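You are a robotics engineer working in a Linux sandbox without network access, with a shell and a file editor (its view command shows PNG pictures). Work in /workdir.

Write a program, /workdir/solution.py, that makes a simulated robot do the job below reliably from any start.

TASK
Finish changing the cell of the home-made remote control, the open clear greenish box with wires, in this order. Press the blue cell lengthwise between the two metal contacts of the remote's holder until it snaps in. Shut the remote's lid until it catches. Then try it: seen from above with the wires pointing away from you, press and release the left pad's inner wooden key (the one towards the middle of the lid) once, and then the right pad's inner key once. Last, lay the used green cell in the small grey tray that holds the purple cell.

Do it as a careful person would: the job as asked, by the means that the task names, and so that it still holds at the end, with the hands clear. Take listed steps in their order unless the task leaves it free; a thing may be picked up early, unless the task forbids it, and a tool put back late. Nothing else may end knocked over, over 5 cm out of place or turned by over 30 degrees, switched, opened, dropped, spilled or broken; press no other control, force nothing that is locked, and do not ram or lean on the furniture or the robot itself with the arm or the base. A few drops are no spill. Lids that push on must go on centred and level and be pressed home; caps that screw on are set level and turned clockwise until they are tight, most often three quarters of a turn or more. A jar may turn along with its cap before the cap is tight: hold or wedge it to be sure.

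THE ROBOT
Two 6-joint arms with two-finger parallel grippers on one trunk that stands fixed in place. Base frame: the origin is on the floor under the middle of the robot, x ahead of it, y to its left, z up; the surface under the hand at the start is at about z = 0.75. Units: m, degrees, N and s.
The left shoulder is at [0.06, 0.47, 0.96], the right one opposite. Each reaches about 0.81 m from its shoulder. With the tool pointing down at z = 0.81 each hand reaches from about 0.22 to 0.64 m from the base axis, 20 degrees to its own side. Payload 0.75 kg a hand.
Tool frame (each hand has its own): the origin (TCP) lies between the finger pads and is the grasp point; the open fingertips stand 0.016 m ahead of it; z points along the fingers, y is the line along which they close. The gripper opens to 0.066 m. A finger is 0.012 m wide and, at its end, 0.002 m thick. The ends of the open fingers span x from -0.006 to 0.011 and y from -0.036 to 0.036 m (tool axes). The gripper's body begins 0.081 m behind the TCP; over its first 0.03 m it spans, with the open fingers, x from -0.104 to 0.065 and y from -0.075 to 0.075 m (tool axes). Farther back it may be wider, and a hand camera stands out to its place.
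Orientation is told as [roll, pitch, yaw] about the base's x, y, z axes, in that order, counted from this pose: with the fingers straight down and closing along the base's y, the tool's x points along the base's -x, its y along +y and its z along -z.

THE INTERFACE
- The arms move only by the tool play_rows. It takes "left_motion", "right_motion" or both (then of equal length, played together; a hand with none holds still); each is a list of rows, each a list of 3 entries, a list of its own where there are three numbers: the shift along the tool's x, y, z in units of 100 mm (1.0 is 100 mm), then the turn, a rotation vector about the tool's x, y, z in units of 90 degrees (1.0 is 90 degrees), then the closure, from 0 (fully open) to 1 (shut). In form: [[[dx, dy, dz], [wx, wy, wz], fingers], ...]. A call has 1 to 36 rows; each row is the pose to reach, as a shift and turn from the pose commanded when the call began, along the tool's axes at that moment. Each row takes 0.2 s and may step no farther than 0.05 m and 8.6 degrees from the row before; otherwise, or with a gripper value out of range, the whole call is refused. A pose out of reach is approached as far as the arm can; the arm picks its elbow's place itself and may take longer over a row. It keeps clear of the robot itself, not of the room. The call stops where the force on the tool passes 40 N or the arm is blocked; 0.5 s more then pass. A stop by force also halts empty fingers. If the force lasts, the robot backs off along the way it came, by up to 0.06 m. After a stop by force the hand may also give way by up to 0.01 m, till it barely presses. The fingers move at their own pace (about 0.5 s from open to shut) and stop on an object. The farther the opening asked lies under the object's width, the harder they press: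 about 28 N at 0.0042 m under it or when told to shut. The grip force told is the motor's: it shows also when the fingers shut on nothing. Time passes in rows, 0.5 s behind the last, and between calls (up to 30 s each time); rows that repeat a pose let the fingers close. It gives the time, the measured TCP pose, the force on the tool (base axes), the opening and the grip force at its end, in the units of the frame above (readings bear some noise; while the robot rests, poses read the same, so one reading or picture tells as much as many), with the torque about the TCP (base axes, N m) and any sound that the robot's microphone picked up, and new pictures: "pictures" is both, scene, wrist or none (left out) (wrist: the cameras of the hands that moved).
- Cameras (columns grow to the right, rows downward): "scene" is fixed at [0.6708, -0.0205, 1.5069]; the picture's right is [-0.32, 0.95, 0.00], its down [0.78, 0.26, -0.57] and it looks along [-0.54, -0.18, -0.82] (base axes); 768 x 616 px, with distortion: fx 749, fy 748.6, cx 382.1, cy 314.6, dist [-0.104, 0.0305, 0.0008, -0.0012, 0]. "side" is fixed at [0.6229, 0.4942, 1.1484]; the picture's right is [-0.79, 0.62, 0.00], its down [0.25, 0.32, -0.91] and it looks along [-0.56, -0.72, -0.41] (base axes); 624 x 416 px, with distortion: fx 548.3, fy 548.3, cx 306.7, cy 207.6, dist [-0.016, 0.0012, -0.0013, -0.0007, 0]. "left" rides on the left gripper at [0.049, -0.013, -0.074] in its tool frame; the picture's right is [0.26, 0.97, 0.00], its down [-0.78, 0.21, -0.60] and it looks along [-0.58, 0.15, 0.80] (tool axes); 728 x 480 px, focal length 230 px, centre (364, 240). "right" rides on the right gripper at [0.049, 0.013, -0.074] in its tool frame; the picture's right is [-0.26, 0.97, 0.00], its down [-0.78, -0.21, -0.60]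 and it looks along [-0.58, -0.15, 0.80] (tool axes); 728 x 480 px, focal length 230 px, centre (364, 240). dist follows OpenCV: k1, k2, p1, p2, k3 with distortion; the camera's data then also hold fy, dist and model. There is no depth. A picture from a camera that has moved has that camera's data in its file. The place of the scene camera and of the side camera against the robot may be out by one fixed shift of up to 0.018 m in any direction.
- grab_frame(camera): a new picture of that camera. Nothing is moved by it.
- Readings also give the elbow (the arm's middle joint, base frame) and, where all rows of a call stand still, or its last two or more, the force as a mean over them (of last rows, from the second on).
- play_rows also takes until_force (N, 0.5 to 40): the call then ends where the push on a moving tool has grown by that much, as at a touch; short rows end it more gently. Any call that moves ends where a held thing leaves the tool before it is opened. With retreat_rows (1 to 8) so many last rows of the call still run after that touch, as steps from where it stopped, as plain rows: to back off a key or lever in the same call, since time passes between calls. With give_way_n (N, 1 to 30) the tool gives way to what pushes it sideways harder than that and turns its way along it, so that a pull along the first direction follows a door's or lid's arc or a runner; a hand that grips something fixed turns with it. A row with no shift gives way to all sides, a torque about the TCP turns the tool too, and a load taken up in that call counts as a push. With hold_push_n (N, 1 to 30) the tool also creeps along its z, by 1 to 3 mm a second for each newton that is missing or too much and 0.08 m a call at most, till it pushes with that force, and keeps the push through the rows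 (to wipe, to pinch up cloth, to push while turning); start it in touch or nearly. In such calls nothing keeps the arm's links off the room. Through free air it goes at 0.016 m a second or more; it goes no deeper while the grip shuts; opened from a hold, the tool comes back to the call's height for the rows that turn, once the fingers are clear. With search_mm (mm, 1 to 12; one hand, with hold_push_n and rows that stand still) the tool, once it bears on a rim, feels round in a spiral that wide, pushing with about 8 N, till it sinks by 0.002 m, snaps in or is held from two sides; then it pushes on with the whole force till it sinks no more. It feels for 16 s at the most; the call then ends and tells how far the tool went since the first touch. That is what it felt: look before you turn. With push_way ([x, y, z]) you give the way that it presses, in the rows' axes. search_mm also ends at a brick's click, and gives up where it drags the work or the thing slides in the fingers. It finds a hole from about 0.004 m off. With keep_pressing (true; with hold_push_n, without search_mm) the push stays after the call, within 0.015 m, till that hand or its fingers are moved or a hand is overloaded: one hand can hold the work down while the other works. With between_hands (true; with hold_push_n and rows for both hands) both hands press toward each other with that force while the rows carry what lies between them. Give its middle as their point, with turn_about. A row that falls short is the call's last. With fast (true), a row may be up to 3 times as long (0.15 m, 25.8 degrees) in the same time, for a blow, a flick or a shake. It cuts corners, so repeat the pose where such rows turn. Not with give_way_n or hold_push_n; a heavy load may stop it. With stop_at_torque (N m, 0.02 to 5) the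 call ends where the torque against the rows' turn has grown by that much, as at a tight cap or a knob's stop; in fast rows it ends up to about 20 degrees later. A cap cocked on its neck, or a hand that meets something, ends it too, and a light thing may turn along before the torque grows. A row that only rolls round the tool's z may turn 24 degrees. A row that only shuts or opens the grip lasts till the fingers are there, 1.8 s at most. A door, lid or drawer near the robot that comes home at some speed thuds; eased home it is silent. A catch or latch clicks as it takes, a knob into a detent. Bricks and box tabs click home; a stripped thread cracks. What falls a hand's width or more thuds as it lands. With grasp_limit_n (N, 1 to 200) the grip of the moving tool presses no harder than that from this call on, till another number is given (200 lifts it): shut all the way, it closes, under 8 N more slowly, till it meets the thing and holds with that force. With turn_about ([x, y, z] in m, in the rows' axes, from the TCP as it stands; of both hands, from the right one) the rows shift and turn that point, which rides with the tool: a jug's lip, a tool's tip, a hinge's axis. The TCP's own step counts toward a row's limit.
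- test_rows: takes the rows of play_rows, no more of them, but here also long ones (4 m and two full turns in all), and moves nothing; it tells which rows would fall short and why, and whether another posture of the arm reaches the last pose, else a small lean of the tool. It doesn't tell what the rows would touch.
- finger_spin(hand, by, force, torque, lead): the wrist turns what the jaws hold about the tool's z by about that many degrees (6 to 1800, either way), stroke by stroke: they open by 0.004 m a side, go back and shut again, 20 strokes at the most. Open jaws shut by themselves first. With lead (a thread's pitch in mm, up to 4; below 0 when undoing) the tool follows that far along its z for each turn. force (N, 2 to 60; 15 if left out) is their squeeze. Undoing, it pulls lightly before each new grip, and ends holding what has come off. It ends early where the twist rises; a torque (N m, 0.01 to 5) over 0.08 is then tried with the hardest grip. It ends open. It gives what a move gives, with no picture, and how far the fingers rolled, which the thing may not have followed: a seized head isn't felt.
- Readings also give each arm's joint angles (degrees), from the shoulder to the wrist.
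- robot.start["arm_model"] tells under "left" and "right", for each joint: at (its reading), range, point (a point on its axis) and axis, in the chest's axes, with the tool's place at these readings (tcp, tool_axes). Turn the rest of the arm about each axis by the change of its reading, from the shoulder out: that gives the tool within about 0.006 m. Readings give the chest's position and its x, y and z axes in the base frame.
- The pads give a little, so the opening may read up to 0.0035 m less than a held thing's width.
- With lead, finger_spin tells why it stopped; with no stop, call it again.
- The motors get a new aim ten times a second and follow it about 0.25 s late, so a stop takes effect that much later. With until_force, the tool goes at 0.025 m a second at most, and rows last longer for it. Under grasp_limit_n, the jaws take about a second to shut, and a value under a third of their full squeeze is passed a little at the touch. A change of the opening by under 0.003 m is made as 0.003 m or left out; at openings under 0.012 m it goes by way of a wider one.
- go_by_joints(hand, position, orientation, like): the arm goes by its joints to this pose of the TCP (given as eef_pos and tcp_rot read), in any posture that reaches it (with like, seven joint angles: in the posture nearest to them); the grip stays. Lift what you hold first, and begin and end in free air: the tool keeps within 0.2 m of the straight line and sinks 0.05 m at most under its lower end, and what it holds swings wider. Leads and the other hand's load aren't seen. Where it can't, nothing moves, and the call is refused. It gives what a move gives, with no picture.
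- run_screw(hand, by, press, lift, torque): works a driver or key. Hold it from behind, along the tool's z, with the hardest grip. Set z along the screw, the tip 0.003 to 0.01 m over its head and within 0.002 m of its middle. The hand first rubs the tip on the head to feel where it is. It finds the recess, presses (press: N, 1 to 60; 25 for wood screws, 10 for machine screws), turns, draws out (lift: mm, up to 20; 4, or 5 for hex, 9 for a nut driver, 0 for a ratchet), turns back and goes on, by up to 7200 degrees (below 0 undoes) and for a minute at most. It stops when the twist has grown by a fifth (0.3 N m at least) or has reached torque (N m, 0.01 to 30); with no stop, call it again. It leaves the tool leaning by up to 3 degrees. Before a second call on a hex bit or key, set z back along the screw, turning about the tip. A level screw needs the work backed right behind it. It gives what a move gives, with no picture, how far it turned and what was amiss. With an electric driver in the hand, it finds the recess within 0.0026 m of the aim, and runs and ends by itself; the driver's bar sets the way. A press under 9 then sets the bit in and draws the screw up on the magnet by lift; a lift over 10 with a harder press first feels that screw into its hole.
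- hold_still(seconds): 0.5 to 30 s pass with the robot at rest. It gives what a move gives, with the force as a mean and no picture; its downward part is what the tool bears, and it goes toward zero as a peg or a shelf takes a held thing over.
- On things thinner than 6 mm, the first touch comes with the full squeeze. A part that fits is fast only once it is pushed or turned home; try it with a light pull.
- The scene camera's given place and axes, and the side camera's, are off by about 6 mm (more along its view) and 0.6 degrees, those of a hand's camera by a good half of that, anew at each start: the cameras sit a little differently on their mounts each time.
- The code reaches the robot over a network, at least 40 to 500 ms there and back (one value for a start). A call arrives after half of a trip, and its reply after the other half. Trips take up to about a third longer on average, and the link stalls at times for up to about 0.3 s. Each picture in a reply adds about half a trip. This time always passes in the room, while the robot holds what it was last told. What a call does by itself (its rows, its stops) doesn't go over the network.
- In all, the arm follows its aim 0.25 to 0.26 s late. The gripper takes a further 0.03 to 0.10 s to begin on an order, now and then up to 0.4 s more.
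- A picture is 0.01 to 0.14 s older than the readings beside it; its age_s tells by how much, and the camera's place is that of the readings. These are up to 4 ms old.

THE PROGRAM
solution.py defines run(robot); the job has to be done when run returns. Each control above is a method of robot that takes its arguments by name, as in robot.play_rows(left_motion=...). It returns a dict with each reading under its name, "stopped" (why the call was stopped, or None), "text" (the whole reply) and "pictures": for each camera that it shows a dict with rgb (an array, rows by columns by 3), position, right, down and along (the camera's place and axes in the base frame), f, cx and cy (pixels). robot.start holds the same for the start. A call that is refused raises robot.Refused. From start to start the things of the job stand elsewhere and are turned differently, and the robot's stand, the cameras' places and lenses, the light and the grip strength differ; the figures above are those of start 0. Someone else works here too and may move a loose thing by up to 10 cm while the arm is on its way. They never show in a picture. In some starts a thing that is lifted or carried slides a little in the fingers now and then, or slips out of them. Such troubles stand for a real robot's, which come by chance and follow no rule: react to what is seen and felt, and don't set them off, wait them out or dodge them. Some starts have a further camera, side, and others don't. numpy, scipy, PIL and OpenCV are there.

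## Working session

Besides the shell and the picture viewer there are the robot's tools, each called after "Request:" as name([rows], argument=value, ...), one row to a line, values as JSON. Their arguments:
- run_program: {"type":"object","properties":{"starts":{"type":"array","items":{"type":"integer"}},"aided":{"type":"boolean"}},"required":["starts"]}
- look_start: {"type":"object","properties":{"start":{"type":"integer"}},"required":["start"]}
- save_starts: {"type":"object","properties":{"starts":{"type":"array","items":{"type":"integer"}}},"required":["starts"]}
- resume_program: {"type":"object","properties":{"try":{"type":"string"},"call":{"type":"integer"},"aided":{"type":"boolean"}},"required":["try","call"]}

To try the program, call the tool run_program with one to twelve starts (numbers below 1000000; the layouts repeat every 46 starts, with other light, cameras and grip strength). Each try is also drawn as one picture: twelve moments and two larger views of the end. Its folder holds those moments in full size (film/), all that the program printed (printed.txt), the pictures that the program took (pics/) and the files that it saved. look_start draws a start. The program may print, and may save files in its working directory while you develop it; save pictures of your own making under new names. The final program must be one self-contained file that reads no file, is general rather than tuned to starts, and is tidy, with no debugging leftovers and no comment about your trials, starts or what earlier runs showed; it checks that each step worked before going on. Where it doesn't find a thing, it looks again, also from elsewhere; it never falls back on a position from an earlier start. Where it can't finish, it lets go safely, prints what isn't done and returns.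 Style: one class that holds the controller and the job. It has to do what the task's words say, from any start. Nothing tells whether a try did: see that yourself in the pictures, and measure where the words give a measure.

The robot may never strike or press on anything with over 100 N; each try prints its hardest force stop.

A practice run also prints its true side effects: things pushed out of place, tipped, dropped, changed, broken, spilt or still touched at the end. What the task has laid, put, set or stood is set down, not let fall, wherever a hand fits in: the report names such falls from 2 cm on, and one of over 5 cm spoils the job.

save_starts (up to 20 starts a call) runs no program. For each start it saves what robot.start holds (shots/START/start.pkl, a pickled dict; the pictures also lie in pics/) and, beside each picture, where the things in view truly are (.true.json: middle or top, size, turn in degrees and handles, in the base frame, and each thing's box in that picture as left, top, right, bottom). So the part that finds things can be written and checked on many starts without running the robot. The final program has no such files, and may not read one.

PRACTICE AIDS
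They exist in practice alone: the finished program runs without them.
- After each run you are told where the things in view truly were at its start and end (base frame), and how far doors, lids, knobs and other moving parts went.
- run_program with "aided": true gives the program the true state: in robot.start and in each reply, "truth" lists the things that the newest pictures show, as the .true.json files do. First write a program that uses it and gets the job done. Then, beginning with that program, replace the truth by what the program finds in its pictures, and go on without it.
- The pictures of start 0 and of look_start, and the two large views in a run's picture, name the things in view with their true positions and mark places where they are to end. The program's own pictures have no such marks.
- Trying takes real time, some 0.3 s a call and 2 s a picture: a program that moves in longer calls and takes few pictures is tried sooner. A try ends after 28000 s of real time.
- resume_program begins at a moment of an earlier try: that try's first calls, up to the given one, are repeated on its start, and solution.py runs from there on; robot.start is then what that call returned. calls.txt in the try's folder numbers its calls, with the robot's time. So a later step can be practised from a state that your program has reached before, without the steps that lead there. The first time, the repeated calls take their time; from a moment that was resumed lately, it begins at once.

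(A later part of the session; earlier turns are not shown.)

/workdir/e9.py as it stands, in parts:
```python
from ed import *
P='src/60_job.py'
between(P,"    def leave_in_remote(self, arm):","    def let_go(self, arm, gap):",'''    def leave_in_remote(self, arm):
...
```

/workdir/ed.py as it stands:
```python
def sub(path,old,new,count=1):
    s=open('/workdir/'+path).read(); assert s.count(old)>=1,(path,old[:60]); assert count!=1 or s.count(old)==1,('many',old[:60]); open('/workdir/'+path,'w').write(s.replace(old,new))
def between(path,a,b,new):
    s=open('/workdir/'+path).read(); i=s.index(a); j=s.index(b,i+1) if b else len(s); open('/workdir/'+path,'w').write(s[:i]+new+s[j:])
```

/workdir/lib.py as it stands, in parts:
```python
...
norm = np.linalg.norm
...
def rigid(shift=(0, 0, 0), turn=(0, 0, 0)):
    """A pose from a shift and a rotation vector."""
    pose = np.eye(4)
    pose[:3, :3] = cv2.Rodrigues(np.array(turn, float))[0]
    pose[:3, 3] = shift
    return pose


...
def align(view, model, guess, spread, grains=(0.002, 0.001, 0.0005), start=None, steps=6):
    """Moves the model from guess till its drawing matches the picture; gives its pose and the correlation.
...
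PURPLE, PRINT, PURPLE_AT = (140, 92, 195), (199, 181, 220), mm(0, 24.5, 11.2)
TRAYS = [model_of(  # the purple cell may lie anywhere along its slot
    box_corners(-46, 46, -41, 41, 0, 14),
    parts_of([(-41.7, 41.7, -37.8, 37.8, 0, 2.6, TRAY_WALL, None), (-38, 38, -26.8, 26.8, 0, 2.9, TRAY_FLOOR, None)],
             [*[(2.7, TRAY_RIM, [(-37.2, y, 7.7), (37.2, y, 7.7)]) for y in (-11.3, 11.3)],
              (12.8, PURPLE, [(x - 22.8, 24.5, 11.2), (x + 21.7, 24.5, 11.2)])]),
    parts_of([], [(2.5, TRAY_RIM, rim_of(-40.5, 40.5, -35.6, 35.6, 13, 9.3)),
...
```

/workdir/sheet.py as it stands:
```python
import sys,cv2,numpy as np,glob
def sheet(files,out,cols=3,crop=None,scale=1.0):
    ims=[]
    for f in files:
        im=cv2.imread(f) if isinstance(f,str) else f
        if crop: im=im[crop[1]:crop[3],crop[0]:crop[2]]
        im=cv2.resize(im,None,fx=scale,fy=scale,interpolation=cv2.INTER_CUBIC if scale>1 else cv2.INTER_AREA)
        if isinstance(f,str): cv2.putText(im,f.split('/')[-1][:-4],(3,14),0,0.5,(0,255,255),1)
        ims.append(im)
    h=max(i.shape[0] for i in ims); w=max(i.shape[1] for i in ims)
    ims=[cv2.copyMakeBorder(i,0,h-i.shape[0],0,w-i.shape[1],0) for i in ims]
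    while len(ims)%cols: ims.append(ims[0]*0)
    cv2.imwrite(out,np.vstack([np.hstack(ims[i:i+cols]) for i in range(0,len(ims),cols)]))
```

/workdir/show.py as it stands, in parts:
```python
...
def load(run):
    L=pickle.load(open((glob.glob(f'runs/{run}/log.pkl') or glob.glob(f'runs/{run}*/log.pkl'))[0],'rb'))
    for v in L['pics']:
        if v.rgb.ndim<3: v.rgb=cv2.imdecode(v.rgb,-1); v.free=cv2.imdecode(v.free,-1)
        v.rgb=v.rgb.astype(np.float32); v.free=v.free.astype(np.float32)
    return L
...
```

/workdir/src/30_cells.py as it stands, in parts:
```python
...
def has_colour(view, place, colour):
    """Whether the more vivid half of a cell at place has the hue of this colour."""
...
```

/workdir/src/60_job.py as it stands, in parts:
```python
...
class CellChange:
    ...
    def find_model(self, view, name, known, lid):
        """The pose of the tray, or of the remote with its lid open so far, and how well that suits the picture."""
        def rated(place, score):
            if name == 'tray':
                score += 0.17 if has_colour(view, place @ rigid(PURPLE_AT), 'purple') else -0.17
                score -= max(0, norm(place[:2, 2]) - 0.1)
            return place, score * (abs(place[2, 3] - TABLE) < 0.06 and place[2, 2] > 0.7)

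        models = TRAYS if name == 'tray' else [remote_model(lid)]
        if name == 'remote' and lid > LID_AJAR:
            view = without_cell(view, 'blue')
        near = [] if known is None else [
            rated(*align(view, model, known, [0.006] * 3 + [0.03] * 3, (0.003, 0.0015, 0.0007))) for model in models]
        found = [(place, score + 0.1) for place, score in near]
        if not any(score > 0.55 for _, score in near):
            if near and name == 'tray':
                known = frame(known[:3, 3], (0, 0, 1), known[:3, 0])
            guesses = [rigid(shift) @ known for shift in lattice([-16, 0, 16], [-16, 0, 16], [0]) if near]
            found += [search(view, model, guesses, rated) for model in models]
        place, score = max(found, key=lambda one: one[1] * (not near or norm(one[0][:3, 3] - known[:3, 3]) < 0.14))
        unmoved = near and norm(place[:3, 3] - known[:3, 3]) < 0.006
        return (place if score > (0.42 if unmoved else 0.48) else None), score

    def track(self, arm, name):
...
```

```bash
cd /workdir && cat src/38_models.py | sed -n 1,90p; sed -n 95,185p src/35_align.py
```

```text
KEY, LID_EDGE, LID_HAZE, BLUE = (210, 176, 124), (160, 162, 140), (94, 94, 72), (35, 96, 190)
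KEYS = ((-24, -13.4, -4.2, 14), (17.4, 27, -2.1, 15), (-40.7, -23.3, 13.8, 24.7), (26.8, 43.7, 15.4, 25.2),
        (-40.8, -23.9, -12.8, -2.7), (26.1, 42.1, -12.2, -2.8), (-52.1, -41.5, -1, 14.4), (43.1, 52.6, -2.6, 14.4))
LID_PARTS = parts_of([(*key, 24, 24.6, KEY, None) for key in KEYS], [
    (0.7, LID_EDGE, rim_of(-49.2, 47.3, -37.1, 32.9, 19.3)), (0.6, LID_EDGE, rim_of(-45.9, 47.3, -33.7, 29.8, 19.9)),
    *[(0.7, LID_EDGE, [(x, -35, 20), (x, 31.5, 20)]) for x in (-16.2, -13.4, 16.3)]])
CELL_PARTS = parts_of([], [(11.6, BLUE, [(-23.9, -22.3, 10.4), (22.7, -22.3, 10.4)])])

TRAY_RIM, TRAY_WALL, TRAY_FLOOR = (153, 163, 166), (76, 81, 85), (116, 125, 126)
PURPLE, PRINT, PURPLE_AT = (140, 92, 195), (199, 181, 220), mm(0, 24.5, 11.2)
TRAYS = [model_of(  # the purple cell may lie anywhere along its slot
    box_corners(-46, 46, -41, 41, 0, 14),
    parts_of([(-41.7, 41.7, -37.8, 37.8, 0, 2.6, TRAY_WALL, None), (-38, 38, -26.8, 26.8, 0, 2.9, TRAY_FLOOR, None)],
             [*[(2.7, TRAY_RIM, [(-37.2, y, 7.7), (37.2, y, 7.7)]) for y in (-11.3, 11.3)],
              (12.8, PURPLE, [(x - 22.8, 24.5, 11.2), (x + 21.7, 24.5, 11.2)])]),
    parts_of([], [(2.5, TRAY_RIM, rim_of(-40.5, 40.5, -35.6, 35.6, 13, 9.3)),
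                  *[(1.9, PRINT, [(x - 14.6, y, 15.5), (x + 15.4, y, 15.5)]) for y in (22.7, 28)]])) for x in (0, -10, 10)]

HINGE, SEAT, CATCH = mm(0, -37.7, 14), mm(0.2, -22.2, 9), mm(2, 26, 20)
INNER_KEYS = {'left': mm(-18.2, 5, 20), 'right': mm(21.7, 6.5, 20)}
# Shifts from the left pad's inner key to bare places on the lid; they are mirrored for the right pad.
BRACES = [mm(x, y, 0) for x, y in ((-9, -28), (1, -29), (11, -25), (19, -17), (22, -7), (21, 1), (20, 10), (16, 18), (11, 21))]
LID_OPEN, LID_AJAR, LID_STAGES = np.radians(121), 1.0, np.radians([0, 20, 45, 95])
LID_DEPTH, LID_THICKNESS, LID_SHADOW = mm(70.7, 6, 98)
TIP_FLOOR, LAID_HEIGHT, GUIDED_HEIGHT, DIP = 0.0118, 0.0152, 0.0205, np.radians(13)

# The ridges that no lead may cross; the point that a lead bends round; how far inside its crossings it is pinched, as a
# share of their spread; the fingers' height and widest gap for that; and the places to leave it, one for each try.
CLEARINGS = {
    'remote': SimpleNamespace(
        ridges=[mm((x, y, 14), (to_x, to_y, 14)) for x, y, to_x, to_y in (
            (-48.7, -34, -48.7, 30), (-46, 32, -8, 32), (10, 32, 45, 32), (47.3, 30, 47.3, -34))],
        source=mm(0, -15, 14), inward=0.3, least_spread=0.015, height=0.0142, gap=0.062,
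        asides=mm((60, 95, 14), (75, 80, 14), (45, 110, 14))),
    'tray': SimpleNamespace(
        ridges=[mm((-21, y, 8), (21, y, 8)) for y in (-11.3, 11.3)],
        source=mm(0, 0, 8), inward=0, least_spread=0, height=0.01, gap=0.025,
        asides=mm((80, 0, 8), (90, -20, 8), (90, 20, 8)))}

# Where a cell is brought: its places, the heights above them at which the hand looks again, how far it keeps from the
# lid while it is high, how near it has to come, how low the fingers may go, and how far they open.
BERTHS = {
    'remote': SimpleNamespace(
        places=[rigid(SEAT + mm(0, 0, 12))], lifts=mm(22, 12, 5, 0), lead=mm(0, 20, 0),
        tolerance=mm(2, 1.6, 1.4), floor=0.012, gap=0.019),
    'tray': SimpleNamespace(
        places=[rigid(mm(0, -0.5, 12), (0, 0, yaw)) for yaw in (0, np.pi)], lifts=mm(28, 14, 0), lead=0,
        tolerance=mm(5, 2.5, 3), floor=0, gap=0.019)}


def on_holder(cell):
    """Whether a cell (remote's frame) lies so that it can be pressed home."""
    return abs(cell[0, 0]) > 0.94 and all(np.abs(cell[:3, 3] - SEAT) < mm(5, 4, 13))


def is_seated(cell):
    return on_holder(cell) and abs(cell[2, 0]) < 0.08 and cell[2, 3] < SEAT[2] + 0.0013


def leads_over(view, place, ridges):
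    """Points where a lead lies across these pale ridges of a thing; it shows as a dark or coloured gap in them."""
    gaps, lines = [], [np.linspace(a, b, int(norm(b - a) / 0.0005)) for a, b in ridges]
    for points in lines:
        across = np.outer(mm(-0.8, -0.4, 0, 0.4, 0.8), np.cross((0, 0, 1), unit(points[-1] - points[0])))
        pixels = project(view, carry(inv(view.pose) @ place, points[:, None] + across))
        pale = uniform_filter1d(sample(view.rgb[..., :2].min(2), pixels).max(1), 5)
        gaps.append(np.c_[points, pale][sample(view.free, pixels).min(1) > 0.99])
    gaps = np.vstack(gaps)
    return gaps[gaps[:, 3] < 0.52 * np.median(gaps[:, 3]), :3]


def lid_pose(angle):
    """Takes points of the shut lid to where they are when it is open by angle."""
    return turned(np.eye(4), (angle, 0, 0), HINGE)


def lid_point(angle, radius, out):
    """A point between the two pads, so far from the hinge and so far out from the lid's underside."""
    return carry(lid_pose(angle), HINGE + (CATCH[0], radius, out))


def remote_model(lid):
    """The remote with its lid open by this angle; once that is nearly shut, the cell is in its holder."""
    hull, layers = box_corners(-51, 49.5, -40, 35, 0, 14), [BOX_PARTS]
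    if lid < LID_AJAR:
        hull = np.vstack([hull, carry(lid_pose(lid), box_corners(-53, 53, -6, 28, 26, 27))])
        layers = [(*BOX_PARTS[:2], 0.6 * BOX_PARTS[2] + 0.4 * np.array(LID_HAZE)), CELL_PARTS]
    return model_of(hull, *layers, (carry(lid_pose(lid), LID_PARTS[0]), *LID_PARTS[1:]))


def align(view, model, guess, spread, grains=(0.002, 0.001, 0.0005), start=None, steps=6):
    """Moves the model from guess till its drawing matches the picture; gives its pose and the correlation.

    spread tells how far the guess may be off, along and about the model's axes.
    """
    expected = inv(view.pose) @ guess
    place = expected if start is None else inv(view.pose) @ start
    stiffness = 1 / np.asarray(spread) ** 2
    score = 0.0
    for grain in grains:
        window = window_of(view, model, place, grain)
        if window is None:
            return guess, 0.0
        real = features(window.rgb)
        rays = rays_of(view, np.stack(np.meshgrid(*map(np.arange, window.size)), -1) / window.scale + window.origin)
        for _ in range(steps):
            rgb, height, mask = draw(view, model, place, window)
            mask *= window.free
            use = mask > 0
            if use.sum() < 100:
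                return guess, 0.0
            made, seen = detail(features(blur(rgb, 0.6)), mask), detail(real, mask)[use]
            made *= np.sqrt((seen ** 2).sum(0) / ((made[use] ** 2).sum(0) + 1e-9)).clip(0.4, 1.5)
            gx, gy = (np.gradient(made, axis=axis)[use] for axis in (1, 0))
            made, ray = made[use], rays[use]
            depth = (cv2.dilate(height, np.ones((3, 3)))[use] + place[:3, 2] @ place[:3, 3]) / (ray @ place[:3, 2])
            slope = np.stack([gx, gy, -gx * ray[:, :1] - gy * ray[:, 1:2]], -1) @ place[:3, :3]
            slope *= (view.focal[0] * window.scale / depth)[:, None, None]
            jacobian = np.concatenate([slope, np.cross(carry(inv(place), ray * depth[:, None])[:, None], slope)], -1)
            miss = ((made - seen) ** 2).sum(1)
            weight = cv2.erode(mask, np.ones((3, 3)))[use] / (1 + miss / (4 * np.median(miss) + 1e-9)) / (12 * miss.mean() + 1e-9)
            weighted = (jacobian * weight[:, None, None]).reshape(-1, 6).T
            offset = inv(place) @ expected
            step = np.linalg.solve(weighted @ jacobian.reshape(-1, 6) + np.diag(stiffness),
                                   weighted @ (made - seen).ravel() + stiffness * np.r_[offset[:3, 3], rotvec(offset)])
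            place = place @ rigid(1.3 * step[:3], 1.3 * step[3:])
            score = float((made * seen).sum() / (norm(made) * norm(seen) + 1e-9))
            if max(norm(step[:3]), 0.04 * norm(step[3:])) < grain / 25:
                break
    return view.pose @ place, score


def flattened(view, level, grain):
    """A level grid over the work area, with the picture's colour at each point and whether it is in sight."""
    grid = np.stack(np.meshgrid(*(np.arange(*span, grain) for span in WORK_AREA), level, indexing='ij'), -1)[:, :, 0]
    points = carry(inv(view.pose), grid)
    pixels = project(view, points)
    free = (sample(view.free, pixels) > 0.99) & (points[..., 2] > 0.4 * norm(points, axis=-1))
    rgb = cv2.remap(blur(view.rgb, 1.0), pixels.astype(np.float32), None, cv2.INTER_LINEAR, borderMode=cv2.BORDER_REPLICATE)
    return grid, rgb, free.astype(np.float32)


def bare_table(view):
    """Points of the work area, whether each is in sight, and whether it shows anything but the bare table."""
    grid, rgb, free = flattened(view, TABLE, 0.003)
    ground = cv2.medianBlur(rgb.astype(np.uint8), 41).astype(np.float32)
    contrast = features(rgb) - features(ground)
    pale = ground.mean(2) > 1.8 * np.median(ground[free > 0])
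    taken = (contrast[..., 0] > 0.12) | (norm(contrast[..., 1:], axis=-1) > 0.15) | pale
    return grid.reshape(-1, 3), free.ravel() > 0, taken.ravel()


def candidates(view, model, count=5, grain=0.003):
    """Likely poses of a model that lies on the table: its top view is turned and laid over the flattened picture."""
    grid, rgb, free = flattened(view, TABLE + 0.008, grain)
    flat = detail(features(rgb), free) * free[..., None]
    half = int(norm(model.hull[:, :2], axis=1).max() / grain)
    above = SimpleNamespace(focal=np.full(2, 1 / grain), centre=np.full(2, half), dist=None)
    window = SimpleNamespace(origin=0, scale=1, size=(2 * half + 1,) * 2)
    best, yaws = np.zeros(free.shape, np.float32), np.zeros(free.shape)
    for yaw in np.radians(np.arange(0, 360, 8)):
        rgb, _, mask = draw(above, model, inv(frame((0, 0, 1.008), (0, 0, -1), (0, 1, 0))) @ rigid(turn=(0, 0, yaw)), window)
        top = detail(features(rgb), mask) * mask[..., None]
        match = sum(cv2.filter2D(flat[..., k], -1, top[..., k], borderType=cv2.BORDER_CONSTANT) for k in range(3)) / norm(top)
        energy = cv2.filter2D((flat ** 2).sum(-1), -1, mask, borderType=cv2.BORDER_CONSTANT)
        match /= np.sqrt(np.maximum(energy, 0) + 0.1 * norm(top) ** 2)
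        yaws[match > best] = yaw
        best = np.maximum(best, match)
    peaks = np.argwhere((best == cv2.dilate(best, np.ones((7, 7)))) & (best > 0.1))
    peaks = sorted(peaks, key=lambda peak: -best[tuple(peak)])[:count]
    return [rigid((*grid[i, j, :2], TABLE), (0, 0, yaws[i, j])) for i, j in peaks]


def search(view, model, guesses, rated):
    """The model's best pose anywhere in the picture; rated(pose, correlation) gives the pose with its score."""
    spread = [0.02] * 3 + [0.1] * 3
    rough = [rated(*align(view, model, guess, spread, (0.004, 0.002))) for guess in [*guesses, *candidates(view, model)]]
    found = [rated(*align(view, model, pose, spread, (0.002, 0.001))) for pose, _ in sorted(rough, key=lambda one: -one[1])[:2]]
    return max(found, key=lambda one: one[1], default=(None, 0.0))
```

```bash
cd /workdir && python show.py 080_start210 87 88 89 93 95 83
```

```text
(no output)
```

View /workdir/v/a.png

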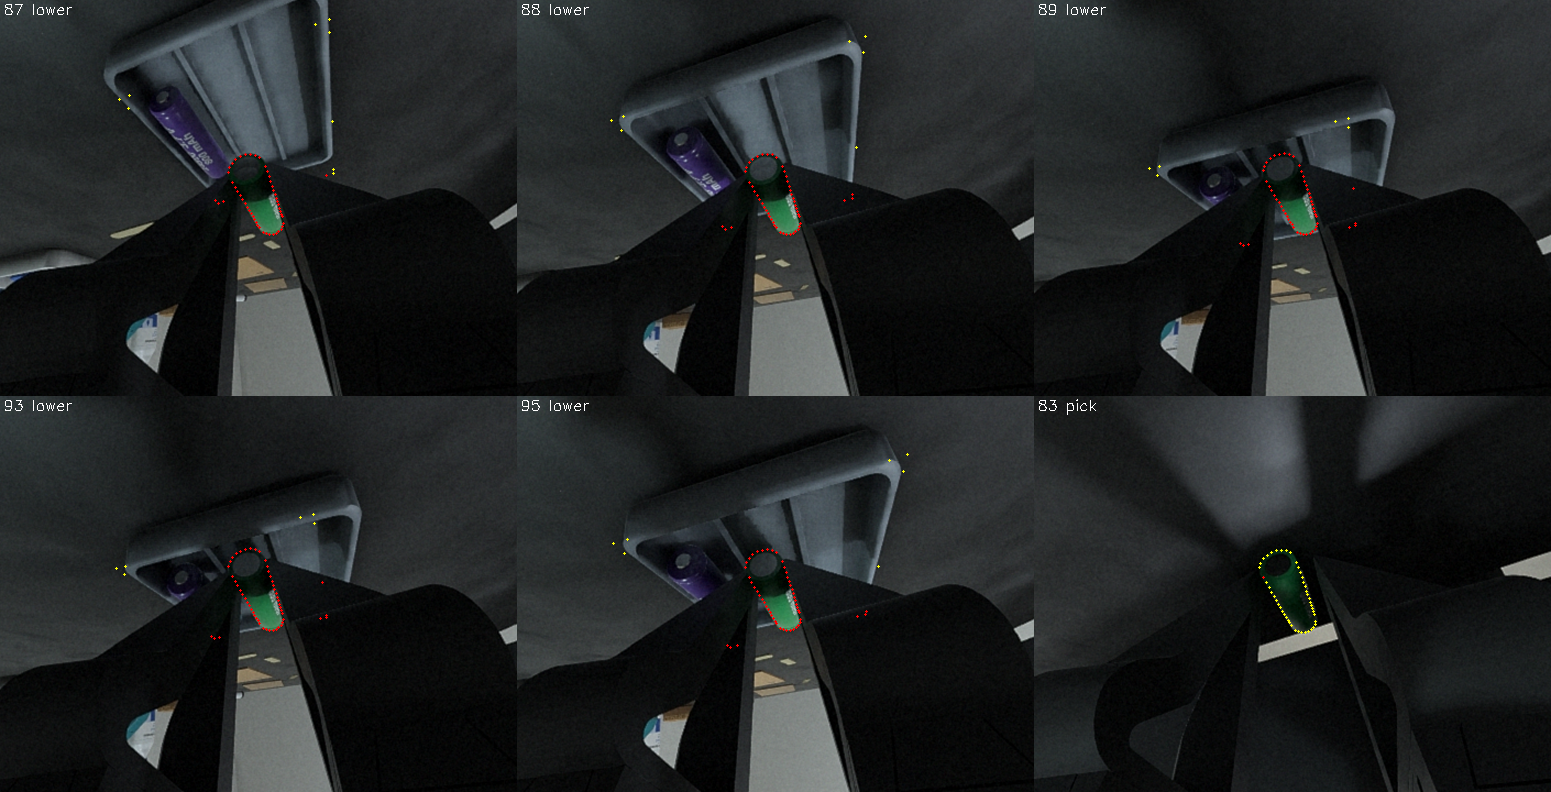

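```bash
cd /workdir && cat src/30_cells.py; cat > t1.py <<'E'
from show import *
L=load('080_start210'); P=L['pics']
for n in (87,88,89,92,93,94,95,108):
    v=P[n]; known=v.known['tray']; print(n)
    for m in TRAYS:
        p,s=align(v,m,known,[0.006]*3+[0.03]*3,(0.003,0.0015,0.0007)); print('   ',(p[:3,3]-known[:3,3])*1e3,'%.2f'%s,has_colour(v,p@rigid(PURPLE_AT),'purple'))
E
python t1.py
```

```text
# ---------------------------------------------------------------- cells (a cell's x axis runs along it, to its plus end)

CELL_LENGTH, CELL_RADIUS = 0.0476, 0.00655
HALO = 0.3  # pixels by which blur widens a cell
TINTS = {'blue': (-1, 0, 1), 'green': (-0.5, 1, -0.5)}
HUES = {'blue': (198, 232), 'green': (110, 165), 'purple': (238, 290)}


def tint(view, colour):
    """How strongly each pixel shows a cell's colour."""
    return view.rgb @ np.array(TINTS[colour], np.float32) / (view.rgb.sum(2) + 120)


def without_cell(view, colour):
    """The picture with the broad patches of a cell's colour masked out."""
    patches = (blur(tint(view, colour), 1.0) > 0.12).astype(np.uint8)
    for operation, size in ((cv2.MORPH_OPEN, 7), (cv2.MORPH_CLOSE, 9), (cv2.MORPH_DILATE, 7)):
        patches = cv2.morphologyEx(patches, operation, np.ones((size, size)))
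    return SimpleNamespace(**{**vars(view), 'free': view.free * (1 - patches)})


def has_colour(view, place, colour):
    """Whether the more vivid half of a cell at place has the hue of this colour."""
    points = mm(*[(x, y, 0) for x in range(-20, 21, 2) for y in range(-4, 5, 2)])
    pixels = project(view, carry(inv(view.pose) @ place, points))
    pixels = pixels[sample(view.free, pixels) > 0.99]
    if len(pixels) < 10:
        return False
    rgb = np.stack([sample(view.rgb[..., k], pixels) for k in range(3)], -1)
    chroma = np.ptp(rgb, axis=1) / (rgb.sum(1) + 120)
    vivid = chroma >= np.median(chroma)
    return chroma[vivid].mean() > 0.07 and HUES[colour][0] < 360 * rgb_to_hsv(*rgb[vivid].mean(0))[0] < HUES[colour][1]


def cell_outline(view, place):
    """Pixels and inward normals of the outline of a cell at place (camera frame)."""
    middle, axis = place[:3, 3], place[:3, 0]
    toward = (middle @ axis) * axis - middle
    limb = np.arccos(min(CELL_RADIUS / norm(toward), 0.99))
    toward = unit(toward)
    across = np.cross(axis, toward)
    runs = [(np.linspace(-0.46, 0.46, 14), np.full(14, side * limb)) for side in (1, -1)]
    for end in (0.5, -0.5):
        faces_us = end * (middle @ axis + end * CELL_LENGTH) < 0
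        arc = np.linspace(-0.7, 0.7, 9)
        runs.append((np.full(9, end), np.pi + arc * (np.pi - limb) if faces_us else arc * limb))
    pixels, normals = [], []
    for shares, angles in runs:
        points = middle + np.outer(shares * CELL_LENGTH, axis)
        points += CELL_RADIUS * (np.outer(np.cos(angles), toward) + np.outer(np.sin(angles), across))
        pixels.append(project(view, points))
        normals.append(unit(np.gradient(pixels[-1], axis=0))[:, ::-1] * [-1, 1])
    pixels, normals = np.concatenate(pixels), np.concatenate(normals)
    return pixels, normals * np.sign(((pixels.mean(0) - pixels) * normals).sum(1))[:, None]


def fit_cell(views, colour, guess, spread, reaches=(8, 5, 3, 2, 2)):
    """Refines a cell's pose; spread tells how far it may shift along its three axes and turn about y and z."""
    def pose(values):
        return guess @ rigid(values[:3], (0, *values[3:5]))

    def outline(values):
        lines = [cell_outline(view, inv(view.pose) @ pose(values)) for view in views]
        return [(pixels - (HALO + values[5]) * inward, inward) for pixels, inward in lines]

    def without_print(view):
        size = 1 + 2 * round(0.002 * view.focal[0] / norm(guess[:3, 3] - view.pose[:3, 3]))
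        return cv2.morphologyEx(blur(view.rgb @ np.float32(TINTS[colour]), 0.7), cv2.MORPH_CLOSE, np.ones((size, size)))

    pictures = [(without_print(view), view.free) for view in views]
    values, share, visible = fit_edges(outline, pictures, np.array([*spread, HALO]), 3.5, reaches)
    return pose(values), share, visible


def level_cell(middle, axis, up=(0, 0, 1)):
    """A cell's pose with its x axis along axis and its z axis as near to up as that allows."""
    return frame(middle, np.cross(axis, np.cross(up, axis)), axis)


def groove_lead(view, cell):
    """By how much the blue cell glints more near its +x end than near the other; only the plus end has a groove that does."""
    place = inv(view.pose) @ cell
    middle, axis = place[:3, 3], place[:3, 0]
    toward = unit((middle @ axis) * axis - middle)
    along, angles = np.arange(-27, 27.1, 0.25) / 1000, np.linspace(-0.9, 0.9, 19)[:, None, None]
    ring = np.cos(angles) * toward + np.sin(angles) * np.cross(axis, toward)
    pixels = project(view, middle + along[:, None] * axis + CELL_RADIUS * ring)
    light = sample(np.log(view.rgb[..., :2].sum(2) + 60), pixels)
    sleeve = sample(tint(view, 'blue') * view.free, pixels) > 0.15
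    ridge = np.maximum(0, light[:, 6:-6] - np.maximum(light[:, :-12], light[:, 12:])) * sleeve[:, :-12] * sleeve[:, 12:]
    glint = np.sqrt((ridge ** 2).mean(0))
    return glint[-34:].max() - glint[:34].max()


def cells_in(view, colour):
    """Poses of the cells of this colour in the picture, the clearest first."""
    tints = {name: blur(tint(view, name), 1.0) for name in TINTS}
    patches = (tints[colour] > 0.07) & (tints[colour] == np.max(list(tints.values()), axis=0))
    patches = cv2.morphologyEx(patches * view.free, cv2.MORPH_CLOSE, np.ones((5, 5)))
    count, labels, stats, _ = cv2.connectedComponentsWithStats(patches.astype(np.uint8))
    found = []
    for label in np.nonzero(stats[1:count, cv2.CC_STAT_AREA] > 40)[0] + 1:
        points = on_level(view, np.argwhere(labels == label)[:, ::-1], TABLE + 0.007)
        middle = points.mean(0)
        _, widths, axes = np.linalg.svd((points - middle) / np.sqrt(len(points) / 12), full_matrices=False)
        if not (0.02 < widths[0] < 0.09 and all(low < at < high for at, (low, high) in zip(middle, WORK_AREA))):
            continue
        reach = max(4, round(0.006 * view.focal[0] / norm(middle - view.pose[:3, 3])))
        pose, share, visible = fit_cell([view], colour, level_cell(middle, axes[0]), (0.008, 0.008, 0.008, 0.08, 0.2),
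                                        (reach, reach, 3, 2, 2))
        if share > 0.6 and visible > 0.4 and has_colour(view, pose, colour):
            found.append((share * np.sqrt(visible), pose))
    return [pose for _, pose in sorted(found, key=lambda one: -one[0])]


87
    [-0.1 -5.1 -5.1] 0.50 True
    [-0.1 -4.  -5.4] 0.47 True
    [-0.1 -4.2 -5.2] 0.55 True
88
    [-0.2 -9.2  0.6] 0.60 True
    [-0.4 -9.5  0.2] 0.55 True
    [-0.4 -8.9  0.4] 0.54 True
89
    [-1.   1.   0.1] 0.51 False
    [-0.9  1.2  0.3] 0.48 False
    [-1.1  1.2  0. ] 0.48 False
92
    [-0.4  1.   0.5] 0.53 True
    [-0.6  0.8  0. ] 0.51 True
    [-0.3  1.3  1. ] 0.49 True
93
    [-0.   1.4  0.7] 0.50 False
    [0.  1.5 0.7] 0.48 False
    [-0.1  1.5  0.7] 0.48 False
94
    [ 0.3 -1.6 -8.2] 0.39 True
    [ 0.5 -1.6 -8.5] 0.39 True
    [ 0.3 -1.2 -7.9] 0.37 True
95
    [ 3.1 -4.2  9.7] 0.21 True
    [ 2.7 -4.7  9. ] 0.20 True
    [ 2.3 -2.9  8. ] 0.07 True
108
    [-0.2 -3.4 -1.4] 0.27 True
    [-0.9 -3.1 -4.6] 0.32 True
    [ 0.3 -4.2  1.4] 0.22 True
```

```bash
cd /workdir && python - <<'E'
from ed import sub
sub('src/60_job.py','''        def rated(place, score):
            if name == 'tray':
                score += 0.17 if has_colour(view, place @ rigid(PURPLE_AT), 'purple') else -0.17
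''','''        def unmoved(place):
            return known is not None and norm(place[:3, 3] - known[:3, 3]) < 0.006

        def rated(place, score):
            if name == 'tray':
                score += 0.17 if has_colour(view, place @ rigid(PURPLE_AT), 'purple') else 0.08 if unmoved(place) else -0.17
''')
sub('src/60_job.py','''        unmoved = near and norm(place[:3, 3] - known[:3, 3]) < 0.006
        return (place if score > (0.42 if unmoved else 0.48) else None), score
''','''        return (place if score > 0.48 or (score > 0.42 and unmoved(place)) else None), score
''')
E
sed -n '1,/^raise_lid/p' runs/080_start211/log.txt | cut -c1-165 | sed -n '18,130p'
```

```text
pick blue t=42/27
   plan right total 0.0 here 0.0 side 1.0 off 0 pitch 0 roll 0
   9 right blue [1.0] 0.0s d[-3.  -1.   4.1] tip[-5.9  4.3 90.7]
   10 right blue [0.93] 0.0s d[-1.6 -0.  -1.8] tip[ 0.   3.2 48.4]
   11 right blue [0.93] 0.0s d[-1.7 -0.8  1.1] tip[-1.6  2.2 17. ]
   12 right blue [0.84] 0.0s d[-1.1 -1.1  1.3] tip[-3.2  0.7 -4.1]
     held 13 [0.8] 0.0127 [ 3.4  0.1 -4.4] 0.9 taken [ 3.2  0.  -4.1] -0.2
set_down right t=58/37
     held 14 [0.69, 0.77] 0.0127 [ 2.4  0.2 -4.3] -1.7 taken [ 2.4  0.2 -4.3] -1.7
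 let_go right 0.023 t=66/42
     move right 69.6 3 err [ 0.3 -4.4 -7.1] str 0.884 lean 1
     move right 71.5 5 err [ 0.2 -0.7 -3. ] str 0.891 lean 2
pick blue t=72/45
   plan left total 0.9 here 0.1 side 1.0 off 1 pitch 8 roll 0
     move right 77.7 13 err [-3.3 -1.   5.8] str 0.566 lean 0
   16 left blue [1.0] 0.0s d[ 3.3 -4.2  0.3] tip[-8.1 -5.  98.1]
   17 left blue [1.0] 0.0s d[ 0.3 -1.7 -1. ] tip[ 0.7 -3.9 44.8]
   18 left blue [1.0] 0.0s d[-0.8 -0.9 -0.5] tip[ 0.9 -1.  15.8]
   19 left blue [0.97] 0.0s d[-0.1 -0.4 -0.1] tip[ 0.2  0.8 -4.4]
     move left 93.0 4 err [-1.1  2.  -8.9] str 0.856 lean 8
     held 20 [0.89] 0.0127 [ 0.1 -0.2 -4.4] 6.5 taken [ 0.4  0.  -4.4] 7.1
insert left t=93/55
 lower left remote t=93/55
     move left 94.4 1 err [ 0.5  1.4 -5.7] str 0.855 lean 7
     move left 104.2 6 err [-3.5  2.5 -1.5] str 0.888 lean 17
     move left 106.8 6 err [-0.6  2.1 -6.1] str 0.901 lean 20
   26 left remote [0.84] 0.1s d[-5.2 -6.9 -1.6] tip[-3.4  0.8 37.6] cell[-4.8  0.5 41.8] [ 0.9 13.7] true[-4.9  0.9 42. ] lid 120 rc [519  62] -80
   27 left remote [0.78] 0.1s d[0.2 0.1 0.8] tip[  7.6 -25.3  26.9] cell[  6.3 -25.3  30.7] [ 0.1 12.6] true[  5.9 -24.4  32. ] lid 120 rc [519  62] -80
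   28 left remote [0.78] 0.1s d[ 0.2 -0.2  0. ] tip[  8.6 -24.6  23.1] cell[  7.3 -24.5  27.1] [-0.1 12.7] true[  7.  -23.6  28. ] lid 120 rc [519  62] -80
   29 left remote [0.78] 0.1s d[-0.  -0.4 -0.3] tip[  7.7 -24.8  17.8] cell[  6.4 -24.8  21.7] [-0.1 12.7] true[  5.9 -24.4  22. ] lid 120 rc [519  62] -80
   30 left remote [0.78] 0.1s d[-0.   0.1  0.1] tip[  8.4 -23.4  17.4] cell[  7.1 -23.4  21.4] [ 0.3 12.2] true[  7.2 -22.6  22. ] lid 120 rc [519  62] -80
     move left 117.1 3 err [2.1 0.9 0.1] str 0.907 lean 18
   31 left remote [0.79] 0.1s d[0.  0.3 0.2] tip[  5.8 -22.3  17.5] cell[  4.5 -22.3  21.4] [ 0.8 10.8] true[  4.2 -22.1  22. ] lid 120 rc [519  62] -80
   HELD-3.5 4.6,-0.1,21.5 11d tip16 T4.2,22
     move left 119.0 3 err [ 0.9  1.9 -1.7] str 0.908 lean 17
   32 left remote [0.79] 0.1s d[ 0.3 -0.1 -0.2] tip[  1.6 -23.   16.1] cell[  0.1 -23.   19.7] [ 1.3 10.7] true[  0.1 -22.4  21. ] lid 120 rc [519  62] -80
   HELD-3.5 0.4,-0.8,20.1 10d tip14 T0.1,21
     move left 120.9 3 err [ 1.2  1.  -0.8] str 0.909 lean 16
   33 left remote [0.79] 0.1s d[-0.   1.2 -0. ] tip[ -0.5 -22.9  16.8] cell[ -1.8 -22.9  20.5] [1.6 9.3] true[ -1.9 -22.   21. ] lid 121 rc [519  63] -80
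   HELD-3.5 -1.6,-0.7,20.8 9d tip15 T-1.9,21
     move left 122.9 3 err [1.6 1.8 1.3] str 0.910 lean 15
   34 left remote [0.79] 0.1s d[-0.3  3.1 -0.1] tip[ -1.2 -21.4  19. ] cell[ -2.5 -21.4  22.7] [2.3 8.2] true[ -2.7 -20.9  24. ] lid 121 rc [518  66] -80
   HELD-3.5 -2.3,0.8,23.1 8d tip17 T-2.7,24
     move left 125.1 4 err [ 3.2 -0.8  3.7] str 0.939 lean 8
   35 left remote [0.76] 0.1s d[0.8 0.6 1. ] tip[ -1.4 -21.3  16. ] cell[ -2.  -21.3  20.1] [1.9 1. ] true[ -2.7 -20.9  21. ] lid 121 rc [518  66] -80
   HELD-2.5 -1.8,0.9,20.2 1d tip15 T-2.7,21
     move left 127.0 3 err [ 1.9 -0.7  2.6] str 0.944 lean 8
   36 left remote [0.76] 0.1s d[-0.3  0.6 -0. ] tip[ -1.4 -21.6  15.7] cell[ -2.  -21.6  19.7] [1.5 0.1] true[ -2.7 -20.9  20. ] lid 121 rc [518  66] -80
   HELD-2.5 -1.8,0.6,19.9 0d tip15 T-2.7,20
 leave_in_remote left t=127/87
   37 left remote [0.78] 0.2s d[-1.   0.9 -5. ] tip[ -2.4 -22.6  26.7] lid 121 rc [517  67] -80
   FREE True -0.1
     move left 133.4 3 err [ 1.8 -2.1  1.2] str 0.946 lean 7
   38 left remote [0.81] 0.1s d[1.  0.9 0.2] tip[-24.5 -20.5  51.8] lid 121 rc [517  67] -80
   38 left blue [0.91] 0.0s d[-0.3 -1.2 -3.6] tip[-26.2   1.9  34.7]
   cell_in [  0.6 -22.1  16.3] [57.2  1.7 -1.7] true [  0.1 -22.4  15. ] 21
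   39 left remote [0.83] 0.1s d[-0.9 -1.  -1.5] tip[-31.3  27.4  49.5] lid 121 rc [517  67] -80
   measured 1.0 [  0.1 -22.3  14.3] [ 55.8   0.4 -13.1]
press_cell 12 t=137/95
     move left 138.8 2 err [-1.3 -1.8 -2.2] str 0.942 lean 3
   40 left remote [0.79] 0.1s d[0.9 0.9 2.1] tip[ -8.6 -26.8  46.3] lid 121 rc [517  67] -80
     move left 140.5 2 err [-1.6  0.6 -3.5] str 0.945 lean 3
   41 left remote [0.78] 0.1s d[-0.5 -0.6 -0.4] tip[-13.7 -25.1  34.2] lid 121 rc [517  67] -80
   42 left remote [0.78] 0.1s d[ 0.  -0.2 -0. ] tip[-11.2 -22.6  30.1] lid 121 rc [517  67] -80
   push 12 '' 18.0 lean 3
   43 left remote [0.82] 0.1s d[-1.6  2.7 -0.1] tip[-22.4 -20.6  51.7] lid 122 rc [515  69] -80
   43 left blue [0.93] 0.0s d[-1.7  1.9 -0.1] tip[-24.2   1.3  34.9]
   cell_in [  0.8 -21.8  16.1] [57.3  1.1 -1.8] true [  0.1 -22.4  14. ] 18
   44 left remote [0.83] 0.1s d[-1.3 -0.7 -1.4] tip[-30.3  27.8  51. ] lid 122 rc [515  69] -80
   measured 1.0 [  0.1 -22.   13.6] [ 55.7  -0.1 -13.3]
press_cell 17 t=151/105
   45 left remote [0.8] 0.1s d[0.9 0.6 1.6] tip[-10.7 -23.5  48.1] lid 122 rc [515  69] -80
   46 left remote [0.79] 0.1s d[-0.  -0.4 -0.2] tip[-14.2 -24.4  35.8] lid 122 rc [515  69] -80
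   47 left remote [0.78] 0.1s d[-0.2 -0.3  0. ] tip[-11.9 -22.9  28.7] lid 122 rc [515  69] -80
   push 17 '' 23.0 lean 3
   48 left remote [0.83] 0.1s d[-4.4  1.9  0.3] tip[-20.1 -16.4  50.4] lid 122 rc [510  70] -81
   48 left blue [0.96] 0.0s d[-4.8  1.1  1. ] tip[-22.3   5.6  32.9]
   cell_in [  0.9 -21.6  16.6] [57.2  1.5 -2.4] true [  0.5 -22.4  14. ] 18
   49 left remote [0.83] 0.2s d[-0.9 -1.1 -1.5] tip[-29.7  28.1  51.4] lid 122 rc [510  70] -81
   measured 0.96 [  0.1 -22.   13.6] [ 56.2   0.4 -11.3]
press_cell 22 t=166/117
   50 left remote [0.79] 0.1s d[0.5 0.6 1.2] tip[-10.5 -26.3  50.2] lid 122 rc [510  70] -81
   51 left remote [0.8] 0.1s d[ 0.  -0.5  0.1] tip[-12.3 -22.8  37.1] lid 122 rc [510  70] -81
   52 left remote [0.78] 0.1s d[-0.   0.  -0.2] tip[-13.2 -24.3  29.3] lid 122 rc [510  70] -81
   53 left remote [0.78] 0.1s d[ 0.1 -0.3  0.1] tip[-13.4 -24.1  28.4] lid 122 rc [510  70] -81
   push 22 '' 28.0 lean 3
   54 left remote [-0.01, 0.83] 1.5s d[-12.2  33.1   1.4] tip[ 10.6 -13.   51.3] lid 122 rc [497 102] -83
   54 left blue [0.25, 0.29] 0.1s d[-12.5  33.2   0.8] tip[ 7.9  8.6 35.7]
   cell_in [  0.7 -21.7  16.1] [57.2  2.  -3.6] true [  0.4 -21.2  14. ] 18
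   55 left remote [0.8] 0.1s d[-0.9 -0.4 -2.1] tip[-25.1  31.7  53.3] lid 122 rc [497 102] -83
   measured 1.0 [  0.2 -22.1  13.7] [ 56.3   1.1 -10.5]
press_cell 22 t=184/131
     move left 186.5 2 err [ 0.7 -2.8  2.1] str 0.895 lean 2
   56 left remote [0.78] 0.1s d[1.  0.3 1.5] tip[ -8.8 -24.8  50.9] lid 122 rc [497 102] -83
   57 left remote [0.78] 0.1s d[-0.1 -0.7 -0.3] tip[-12.6 -25.6  37.2] lid 122 rc [497 102] -83
   58 left remote [0.77] 0.1s d[-0.2 -0.1 -0. ] tip[-12.5 -23.1  29.5] lid 122 rc [497 102] -83
   push 22 '' 28.0 lean 1
   59 left remote [0.83] 0.1s d[-2.6  1.6 -0.6] tip[-20.9 -16.4  53.2] lid 123 rc [494 102] -84
   59 left blue [0.96] 0.0s d[-3.1  0.8 -1. ] tip[-22.8   5.9  35.7]
   cell_in [  1.  -21.7  16.8] [57.2  1.7 -1.9] true [ -0.2 -21.1  14. ] 18
     move left 199.3 2 err [-2.1  1.2 -2.7] str 0.947 lean 1
   60 left remote [0.8] 0.2s d[-0.6 -0.2 -0.5] tip[-26.1  29.1  49. ] lid 123 rc [494 102] -84
   measured 1.0 [  0.1 -22.1  13.7] [ 56.    0.5 -12.2]
press_cell 25 t=199/142
     move left 201.5 2 err [-1.2 -0.   3.4] str 0.891 lean 2
   61 left remote [0.78] 0.1s d[0.6 0.3 1.6] tip[-12.1 -26.9  52.5] lid 123 rc [494 102] -84
   62 left remote [0.79] 0.1s d[-0.  -0.5 -0.4] tip[-13.3 -22.6  39.5] lid 123 rc [494 102] -84
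   63 left remote [0.78] 0.3s d[-0.3 -0.6  0. ] tip[-13.7 -22.7  28. ] lid 123 rc [494 102] -84
   push 25 '' 31.0 lean 1
   64 left remote [0.83] 0.3s d[-4.   0.5 -0.6] tip[-21.5 -15.7  54. ] lid 123 rc [490 102] -86
   64 left blue [0.91] 0.1s d[-4.4  0.   0. ] tip[-23.5   6.6  36.6]
   cell_in [  1.  -21.7  16.7] [57.2  1.7 -1.8] true [  0.5 -21.1  14. ] 18
   65 left remote [0.79] 0.1s d[-0.5  0.  -0.5] tip[-25.4  30.8  51.2] lid 123 rc [490 102] -86
```

```bash
cd /workdir && sed -n '1,/^raise_lid/p' runs/080_start211/log.txt | cut -c1-165 | sed -n '131,230p' | grep -v "     move"; python show.py 080_start211 38 39 55 60
```

```text
   measured 1.0 [  0.1 -22.1  13.8] [ 56.    0.3 -12.3]
press_cell 25 t=215/153
   66 left remote [0.79] 0.1s d[0.7 0.  1. ] tip[-12.3 -22.9  48.5] lid 123 rc [490 102] -86
   67 left remote [0.78] 0.3s d[-0.2 -0.4  0.1] tip[-13.  -24.   36.6] lid 123 rc [490 102] -86
   68 left remote [0.77] 0.4s d[-0.4 -0.5 -0.1] tip[-12.8 -24.4  29.1] lid 123 rc [490 102] -86
   69 left remote [0.77] 0.3s d[0.4 0.1 0.1] tip[-11.8 -24.3  28.5] lid 123 rc [490 102] -86
  !! 224.8 stopped in row 10 (left hand): the force on the tool passed its limit at 40 N (the readings are from after the stop); the commanded pose is now the measur
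   push 25 '' 31.0 lean 1
   70 left remote [0.09, 0.84] 2.0s d[-2.3 10.2 -0.2] tip[-15.2 -17.6  53. ] lid 123 rc [488 111] -86
   70 left blue [0.65, 0.8] 0.3s d[-2.3  9.8  0.2] tip[-15.9   5.   36.5]
   cell_in [  0.8 -21.9  16.4] [57.3  1.7 -0.1] true [ -0.5 -22.   14. ] 18
   71 left remote [0.79] 0.2s d[-0.5 -0.  -0.7] tip[-25.3  29.8  49.3] lid 123 rc [488 111] -86
   measured 1.0 [  0.2 -22.2  13.6] [ 56.    0.3 -12.3]
SETBACK 233.3 RuntimeError('the blue cell did not snap in')
recover t=233/167
inspect remote t=236/168
   72 left remote [0.82] 0.1s d[3.5 4.9 1.4] tip[-14.7  -1.4 104.8] lid 123 rc [488 111] -86
uncover_cell t=243/171
 inspect blue t=243/171
   73 left blue [1.0] 0.0s d[ 1.4  2.2 -5.7] tip[ 1.9 12.1 96.5]
find_plus_end left t=248/172
     groove 73 axis [ 0.1 -1. ] 0.32
pick blue t=248/174
   plan left total 2.6 here 3.1 side -1.0 off -0 pitch -4 roll -5
 inspect remote t=248/174
   74 left remote [0.82] 0.1s d[-0.3 -0.1 -0.3] tip[-17.8   2.2 106.1] lid 123 rc [488 111] -86
   75 left remote [0.81] 0.2s d[ 0.5 -1.9  1.8] tip[ 23.6 -18.4  49.8] lid 123 rc [488 111] -86
   75 left blue [0.83] 0.0s d[ 1.4  0.9 -1.3] tip[24.1  3.7 41.6]
   cell_in [  0.6 -22.2   7.6] [57.3 -0.6  1.7] true [ -0.5 -22.   14. ] 18
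   76 left remote [0.81] 0.3s d[-1.4 -0.5 -0.7] tip[22.1 28.4 55.3] lid 123 rc [488 111] -86
   measured 0.89 [ -0.7 -22.3  13.3] [ 56.2  -0.1 -11. ]
   77 left remote [0.82] 0.2s d[2.2 2.2 1.4] tip[ 20.8 -13.9 107.6] lid 123 rc [488 111] -86
   78 left remote [0.83] 0.1s d[-0.3 -1.6 -0.1] tip[  7.8 -15.2  58.8] lid 123 rc [488 111] -86
   79 left remote [0.81] 0.1s d[-0.1 -1.   0.2] tip[  3.3 -19.2  31.2] lid 123 rc [488 111] -86
   80 left remote [0.77] 0.2s d[ 2.8 -0.1  0.1] tip[  0.9 -22.9  12. ] lid 124 rc [491 112] -86
   81 left remote [0.76] 0.1s d[ 0.7  0.3 -0. ] tip[  1.  -22.6  11.6] lid 124 rc [492 112] -86
     held 82 [0.75] 0.0127 [ 0.1  0.1 -0.8] 6.3 taken [ 2.   0.  -1.3] 0.4
   82 left remote [0.77] 0.2s d[-0.4 -0.3 -5.2] tip[  2.8 -22.7  22.4] cell[  2.8 -22.6  23.2] [  0.7 -16.5] true[  1.8 -22.1  25. ] lid 124 rc [491 111] -87
   FREE True -0.2
     held 83 [0.79] 0.0127 [ 0.1  0.1 -0.9] 5.8 taken [ 2.   0.  -1.3] 0.4
insert left t=276/192
 lower left remote t=276/192
   84 left remote [0.77] 0.1s d[-4.3 -0.7 -4.7] tip[ 1.4  6.  48.7] cell[ 0.6  6.1 49.5] [ 1.3 17. ] true[ 0.3  6.  50. ] lid 124 rc [491 111] -87
   85 left remote [0.7] 0.1s d[ 0.8 -0.2  0.5] tip[  4.1 -19.1  31.8] cell[  4.5 -18.9  32.5] [ 0.1 11.8] true[  2.1 -18.1  33. ] lid 125 rc [491 111] -87
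   86 left remote [0.69] 0.1s d[ 0.1 -0.4 -0.1] tip[  3.  -21.1  23.6] cell[  2.9 -20.9  24.3] [-0.1 13.3] true[  1.  -20.1  25. ] lid 125 rc [491 111] -87
   87 left remote [0.69] 0.1s d[ 0.3 -0.   0.1] tip[  6.2 -21.   19.7] cell[  6.  -20.8  20.4] [-0.3 12.3] true[  3.9 -20.2  21. ] lid 125 rc [491 111] -87
   88 left remote [0.69] 0.1s d[0.4 0.2 0. ] tip[  4.6 -21.7  18.3] cell[  4.6 -21.5  19. ] [-0.4 10.3] true[  2.8 -22.2  20. ] lid 125 rc [492 111] -87
   HELD-3.5 4.4,0.7,19.0 11d tip16 T2.8,20
   89 left remote [0.71] 0.3s d[0.2 0.5 0.4] tip[  3.1 -18.9  23.3] cell[  3.1 -18.7  24. ] [-0.3  9.3] true[  1.  -19.1  25. ] lid 125 rc [492 111] -87
   HELD-3.5 2.9,3.5,24.0 10d tip21 T1.0,25
   90 left remote [0.71] 0.1s d[ 0.6  0.3 -0.3] tip[  0.5 -20.9  18.6] cell[  0.5 -20.7  19.3] [-0.4  8.4] true[ -1. -20.  20.] lid 125 rc [492 112] -87
   HELD-3.5 0.3,1.5,19.3 9d tip16 T-1.0,20
   91 left remote [0.72] 0.1s d[0.5 0.4 0.2] tip[ -0.4 -19.9  22.8] cell[ -0.4 -19.8  23.4] [-0.2  7.5] true[ -1.7 -20.   25. ] lid 125 rc [493 112] -88
   HELD-3.5 -0.6,2.5,23.5 8d tip21 T-1.7,25
   92 left remote [0.72] 0.1s d[1.9 2.6 1.2] tip[  1.4 -22.1  12.8] cell[  1.4 -22.1  13.5] [ 1.3 -0. ] true[ -0.4 -22.   15. ] lid 125 rc [494 114] -89
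   HELD-2.5 1.3,0.3,13.5 1d tip11 T-0.4,15
 leave_in_remote left t=295/208
   93 left remote [0.74] 0.1s d[ 0.5  0.5 -5.4] tip[ -0.4 -22.9  22.6] lid 125 rc [494 115] -90
   FREE True -0.4
   94 left remote [0.79] 0.1s d[1.6 0.9 2.6] tip[ 27.3 -18.7  49.3] lid 125 rc [494 115] -90
   94 left blue [1.0] 0.0s d[1.2 3.7 4.5] tip[29.3  3.6 32.5]
   cell_in [ -0.9 -22.9  15.9] [57.3  1.1  1.8] true [  0. -22.  15.] 10
   95 left remote [0.8] 0.1s d[-1.2 -0.3 -0.9] tip[19.4 27.4 53.8] lid 125 rc [494 115] -90
   measured 1.0 [ -0.7 -22.6  14.1] [57.1  1.2  4.5]
press_cell 12 t=305/214
   96 left remote [0.78] 0.1s d[0.9 0.4 0.5] tip[ 17.2 -21.5  51.8] lid 125 rc [494 115] -90
   97 left remote [0.77] 0.1s d[ 0.  -0.6  0.3] tip[ 14.  -21.3  36.8] lid 125 rc [494 115] -90
   98 left remote [0.76] 0.1s d[-0.2 -0.1 -0.3] tip[ 14.8 -21.1  29.1] lid 125 rc [494 115] -90
  !! 315.6 None {'heard': 'snap'}
   push 12 'snap' -0.0 lean 2
inspect remote t=316/219
   99 left remote [0.83] 0.1s d[-1.1  3.6 -1.6] tip[-16.    4.1 107. ] lid 125 rc [494 116] -91
raise_lid left t=319/221
```

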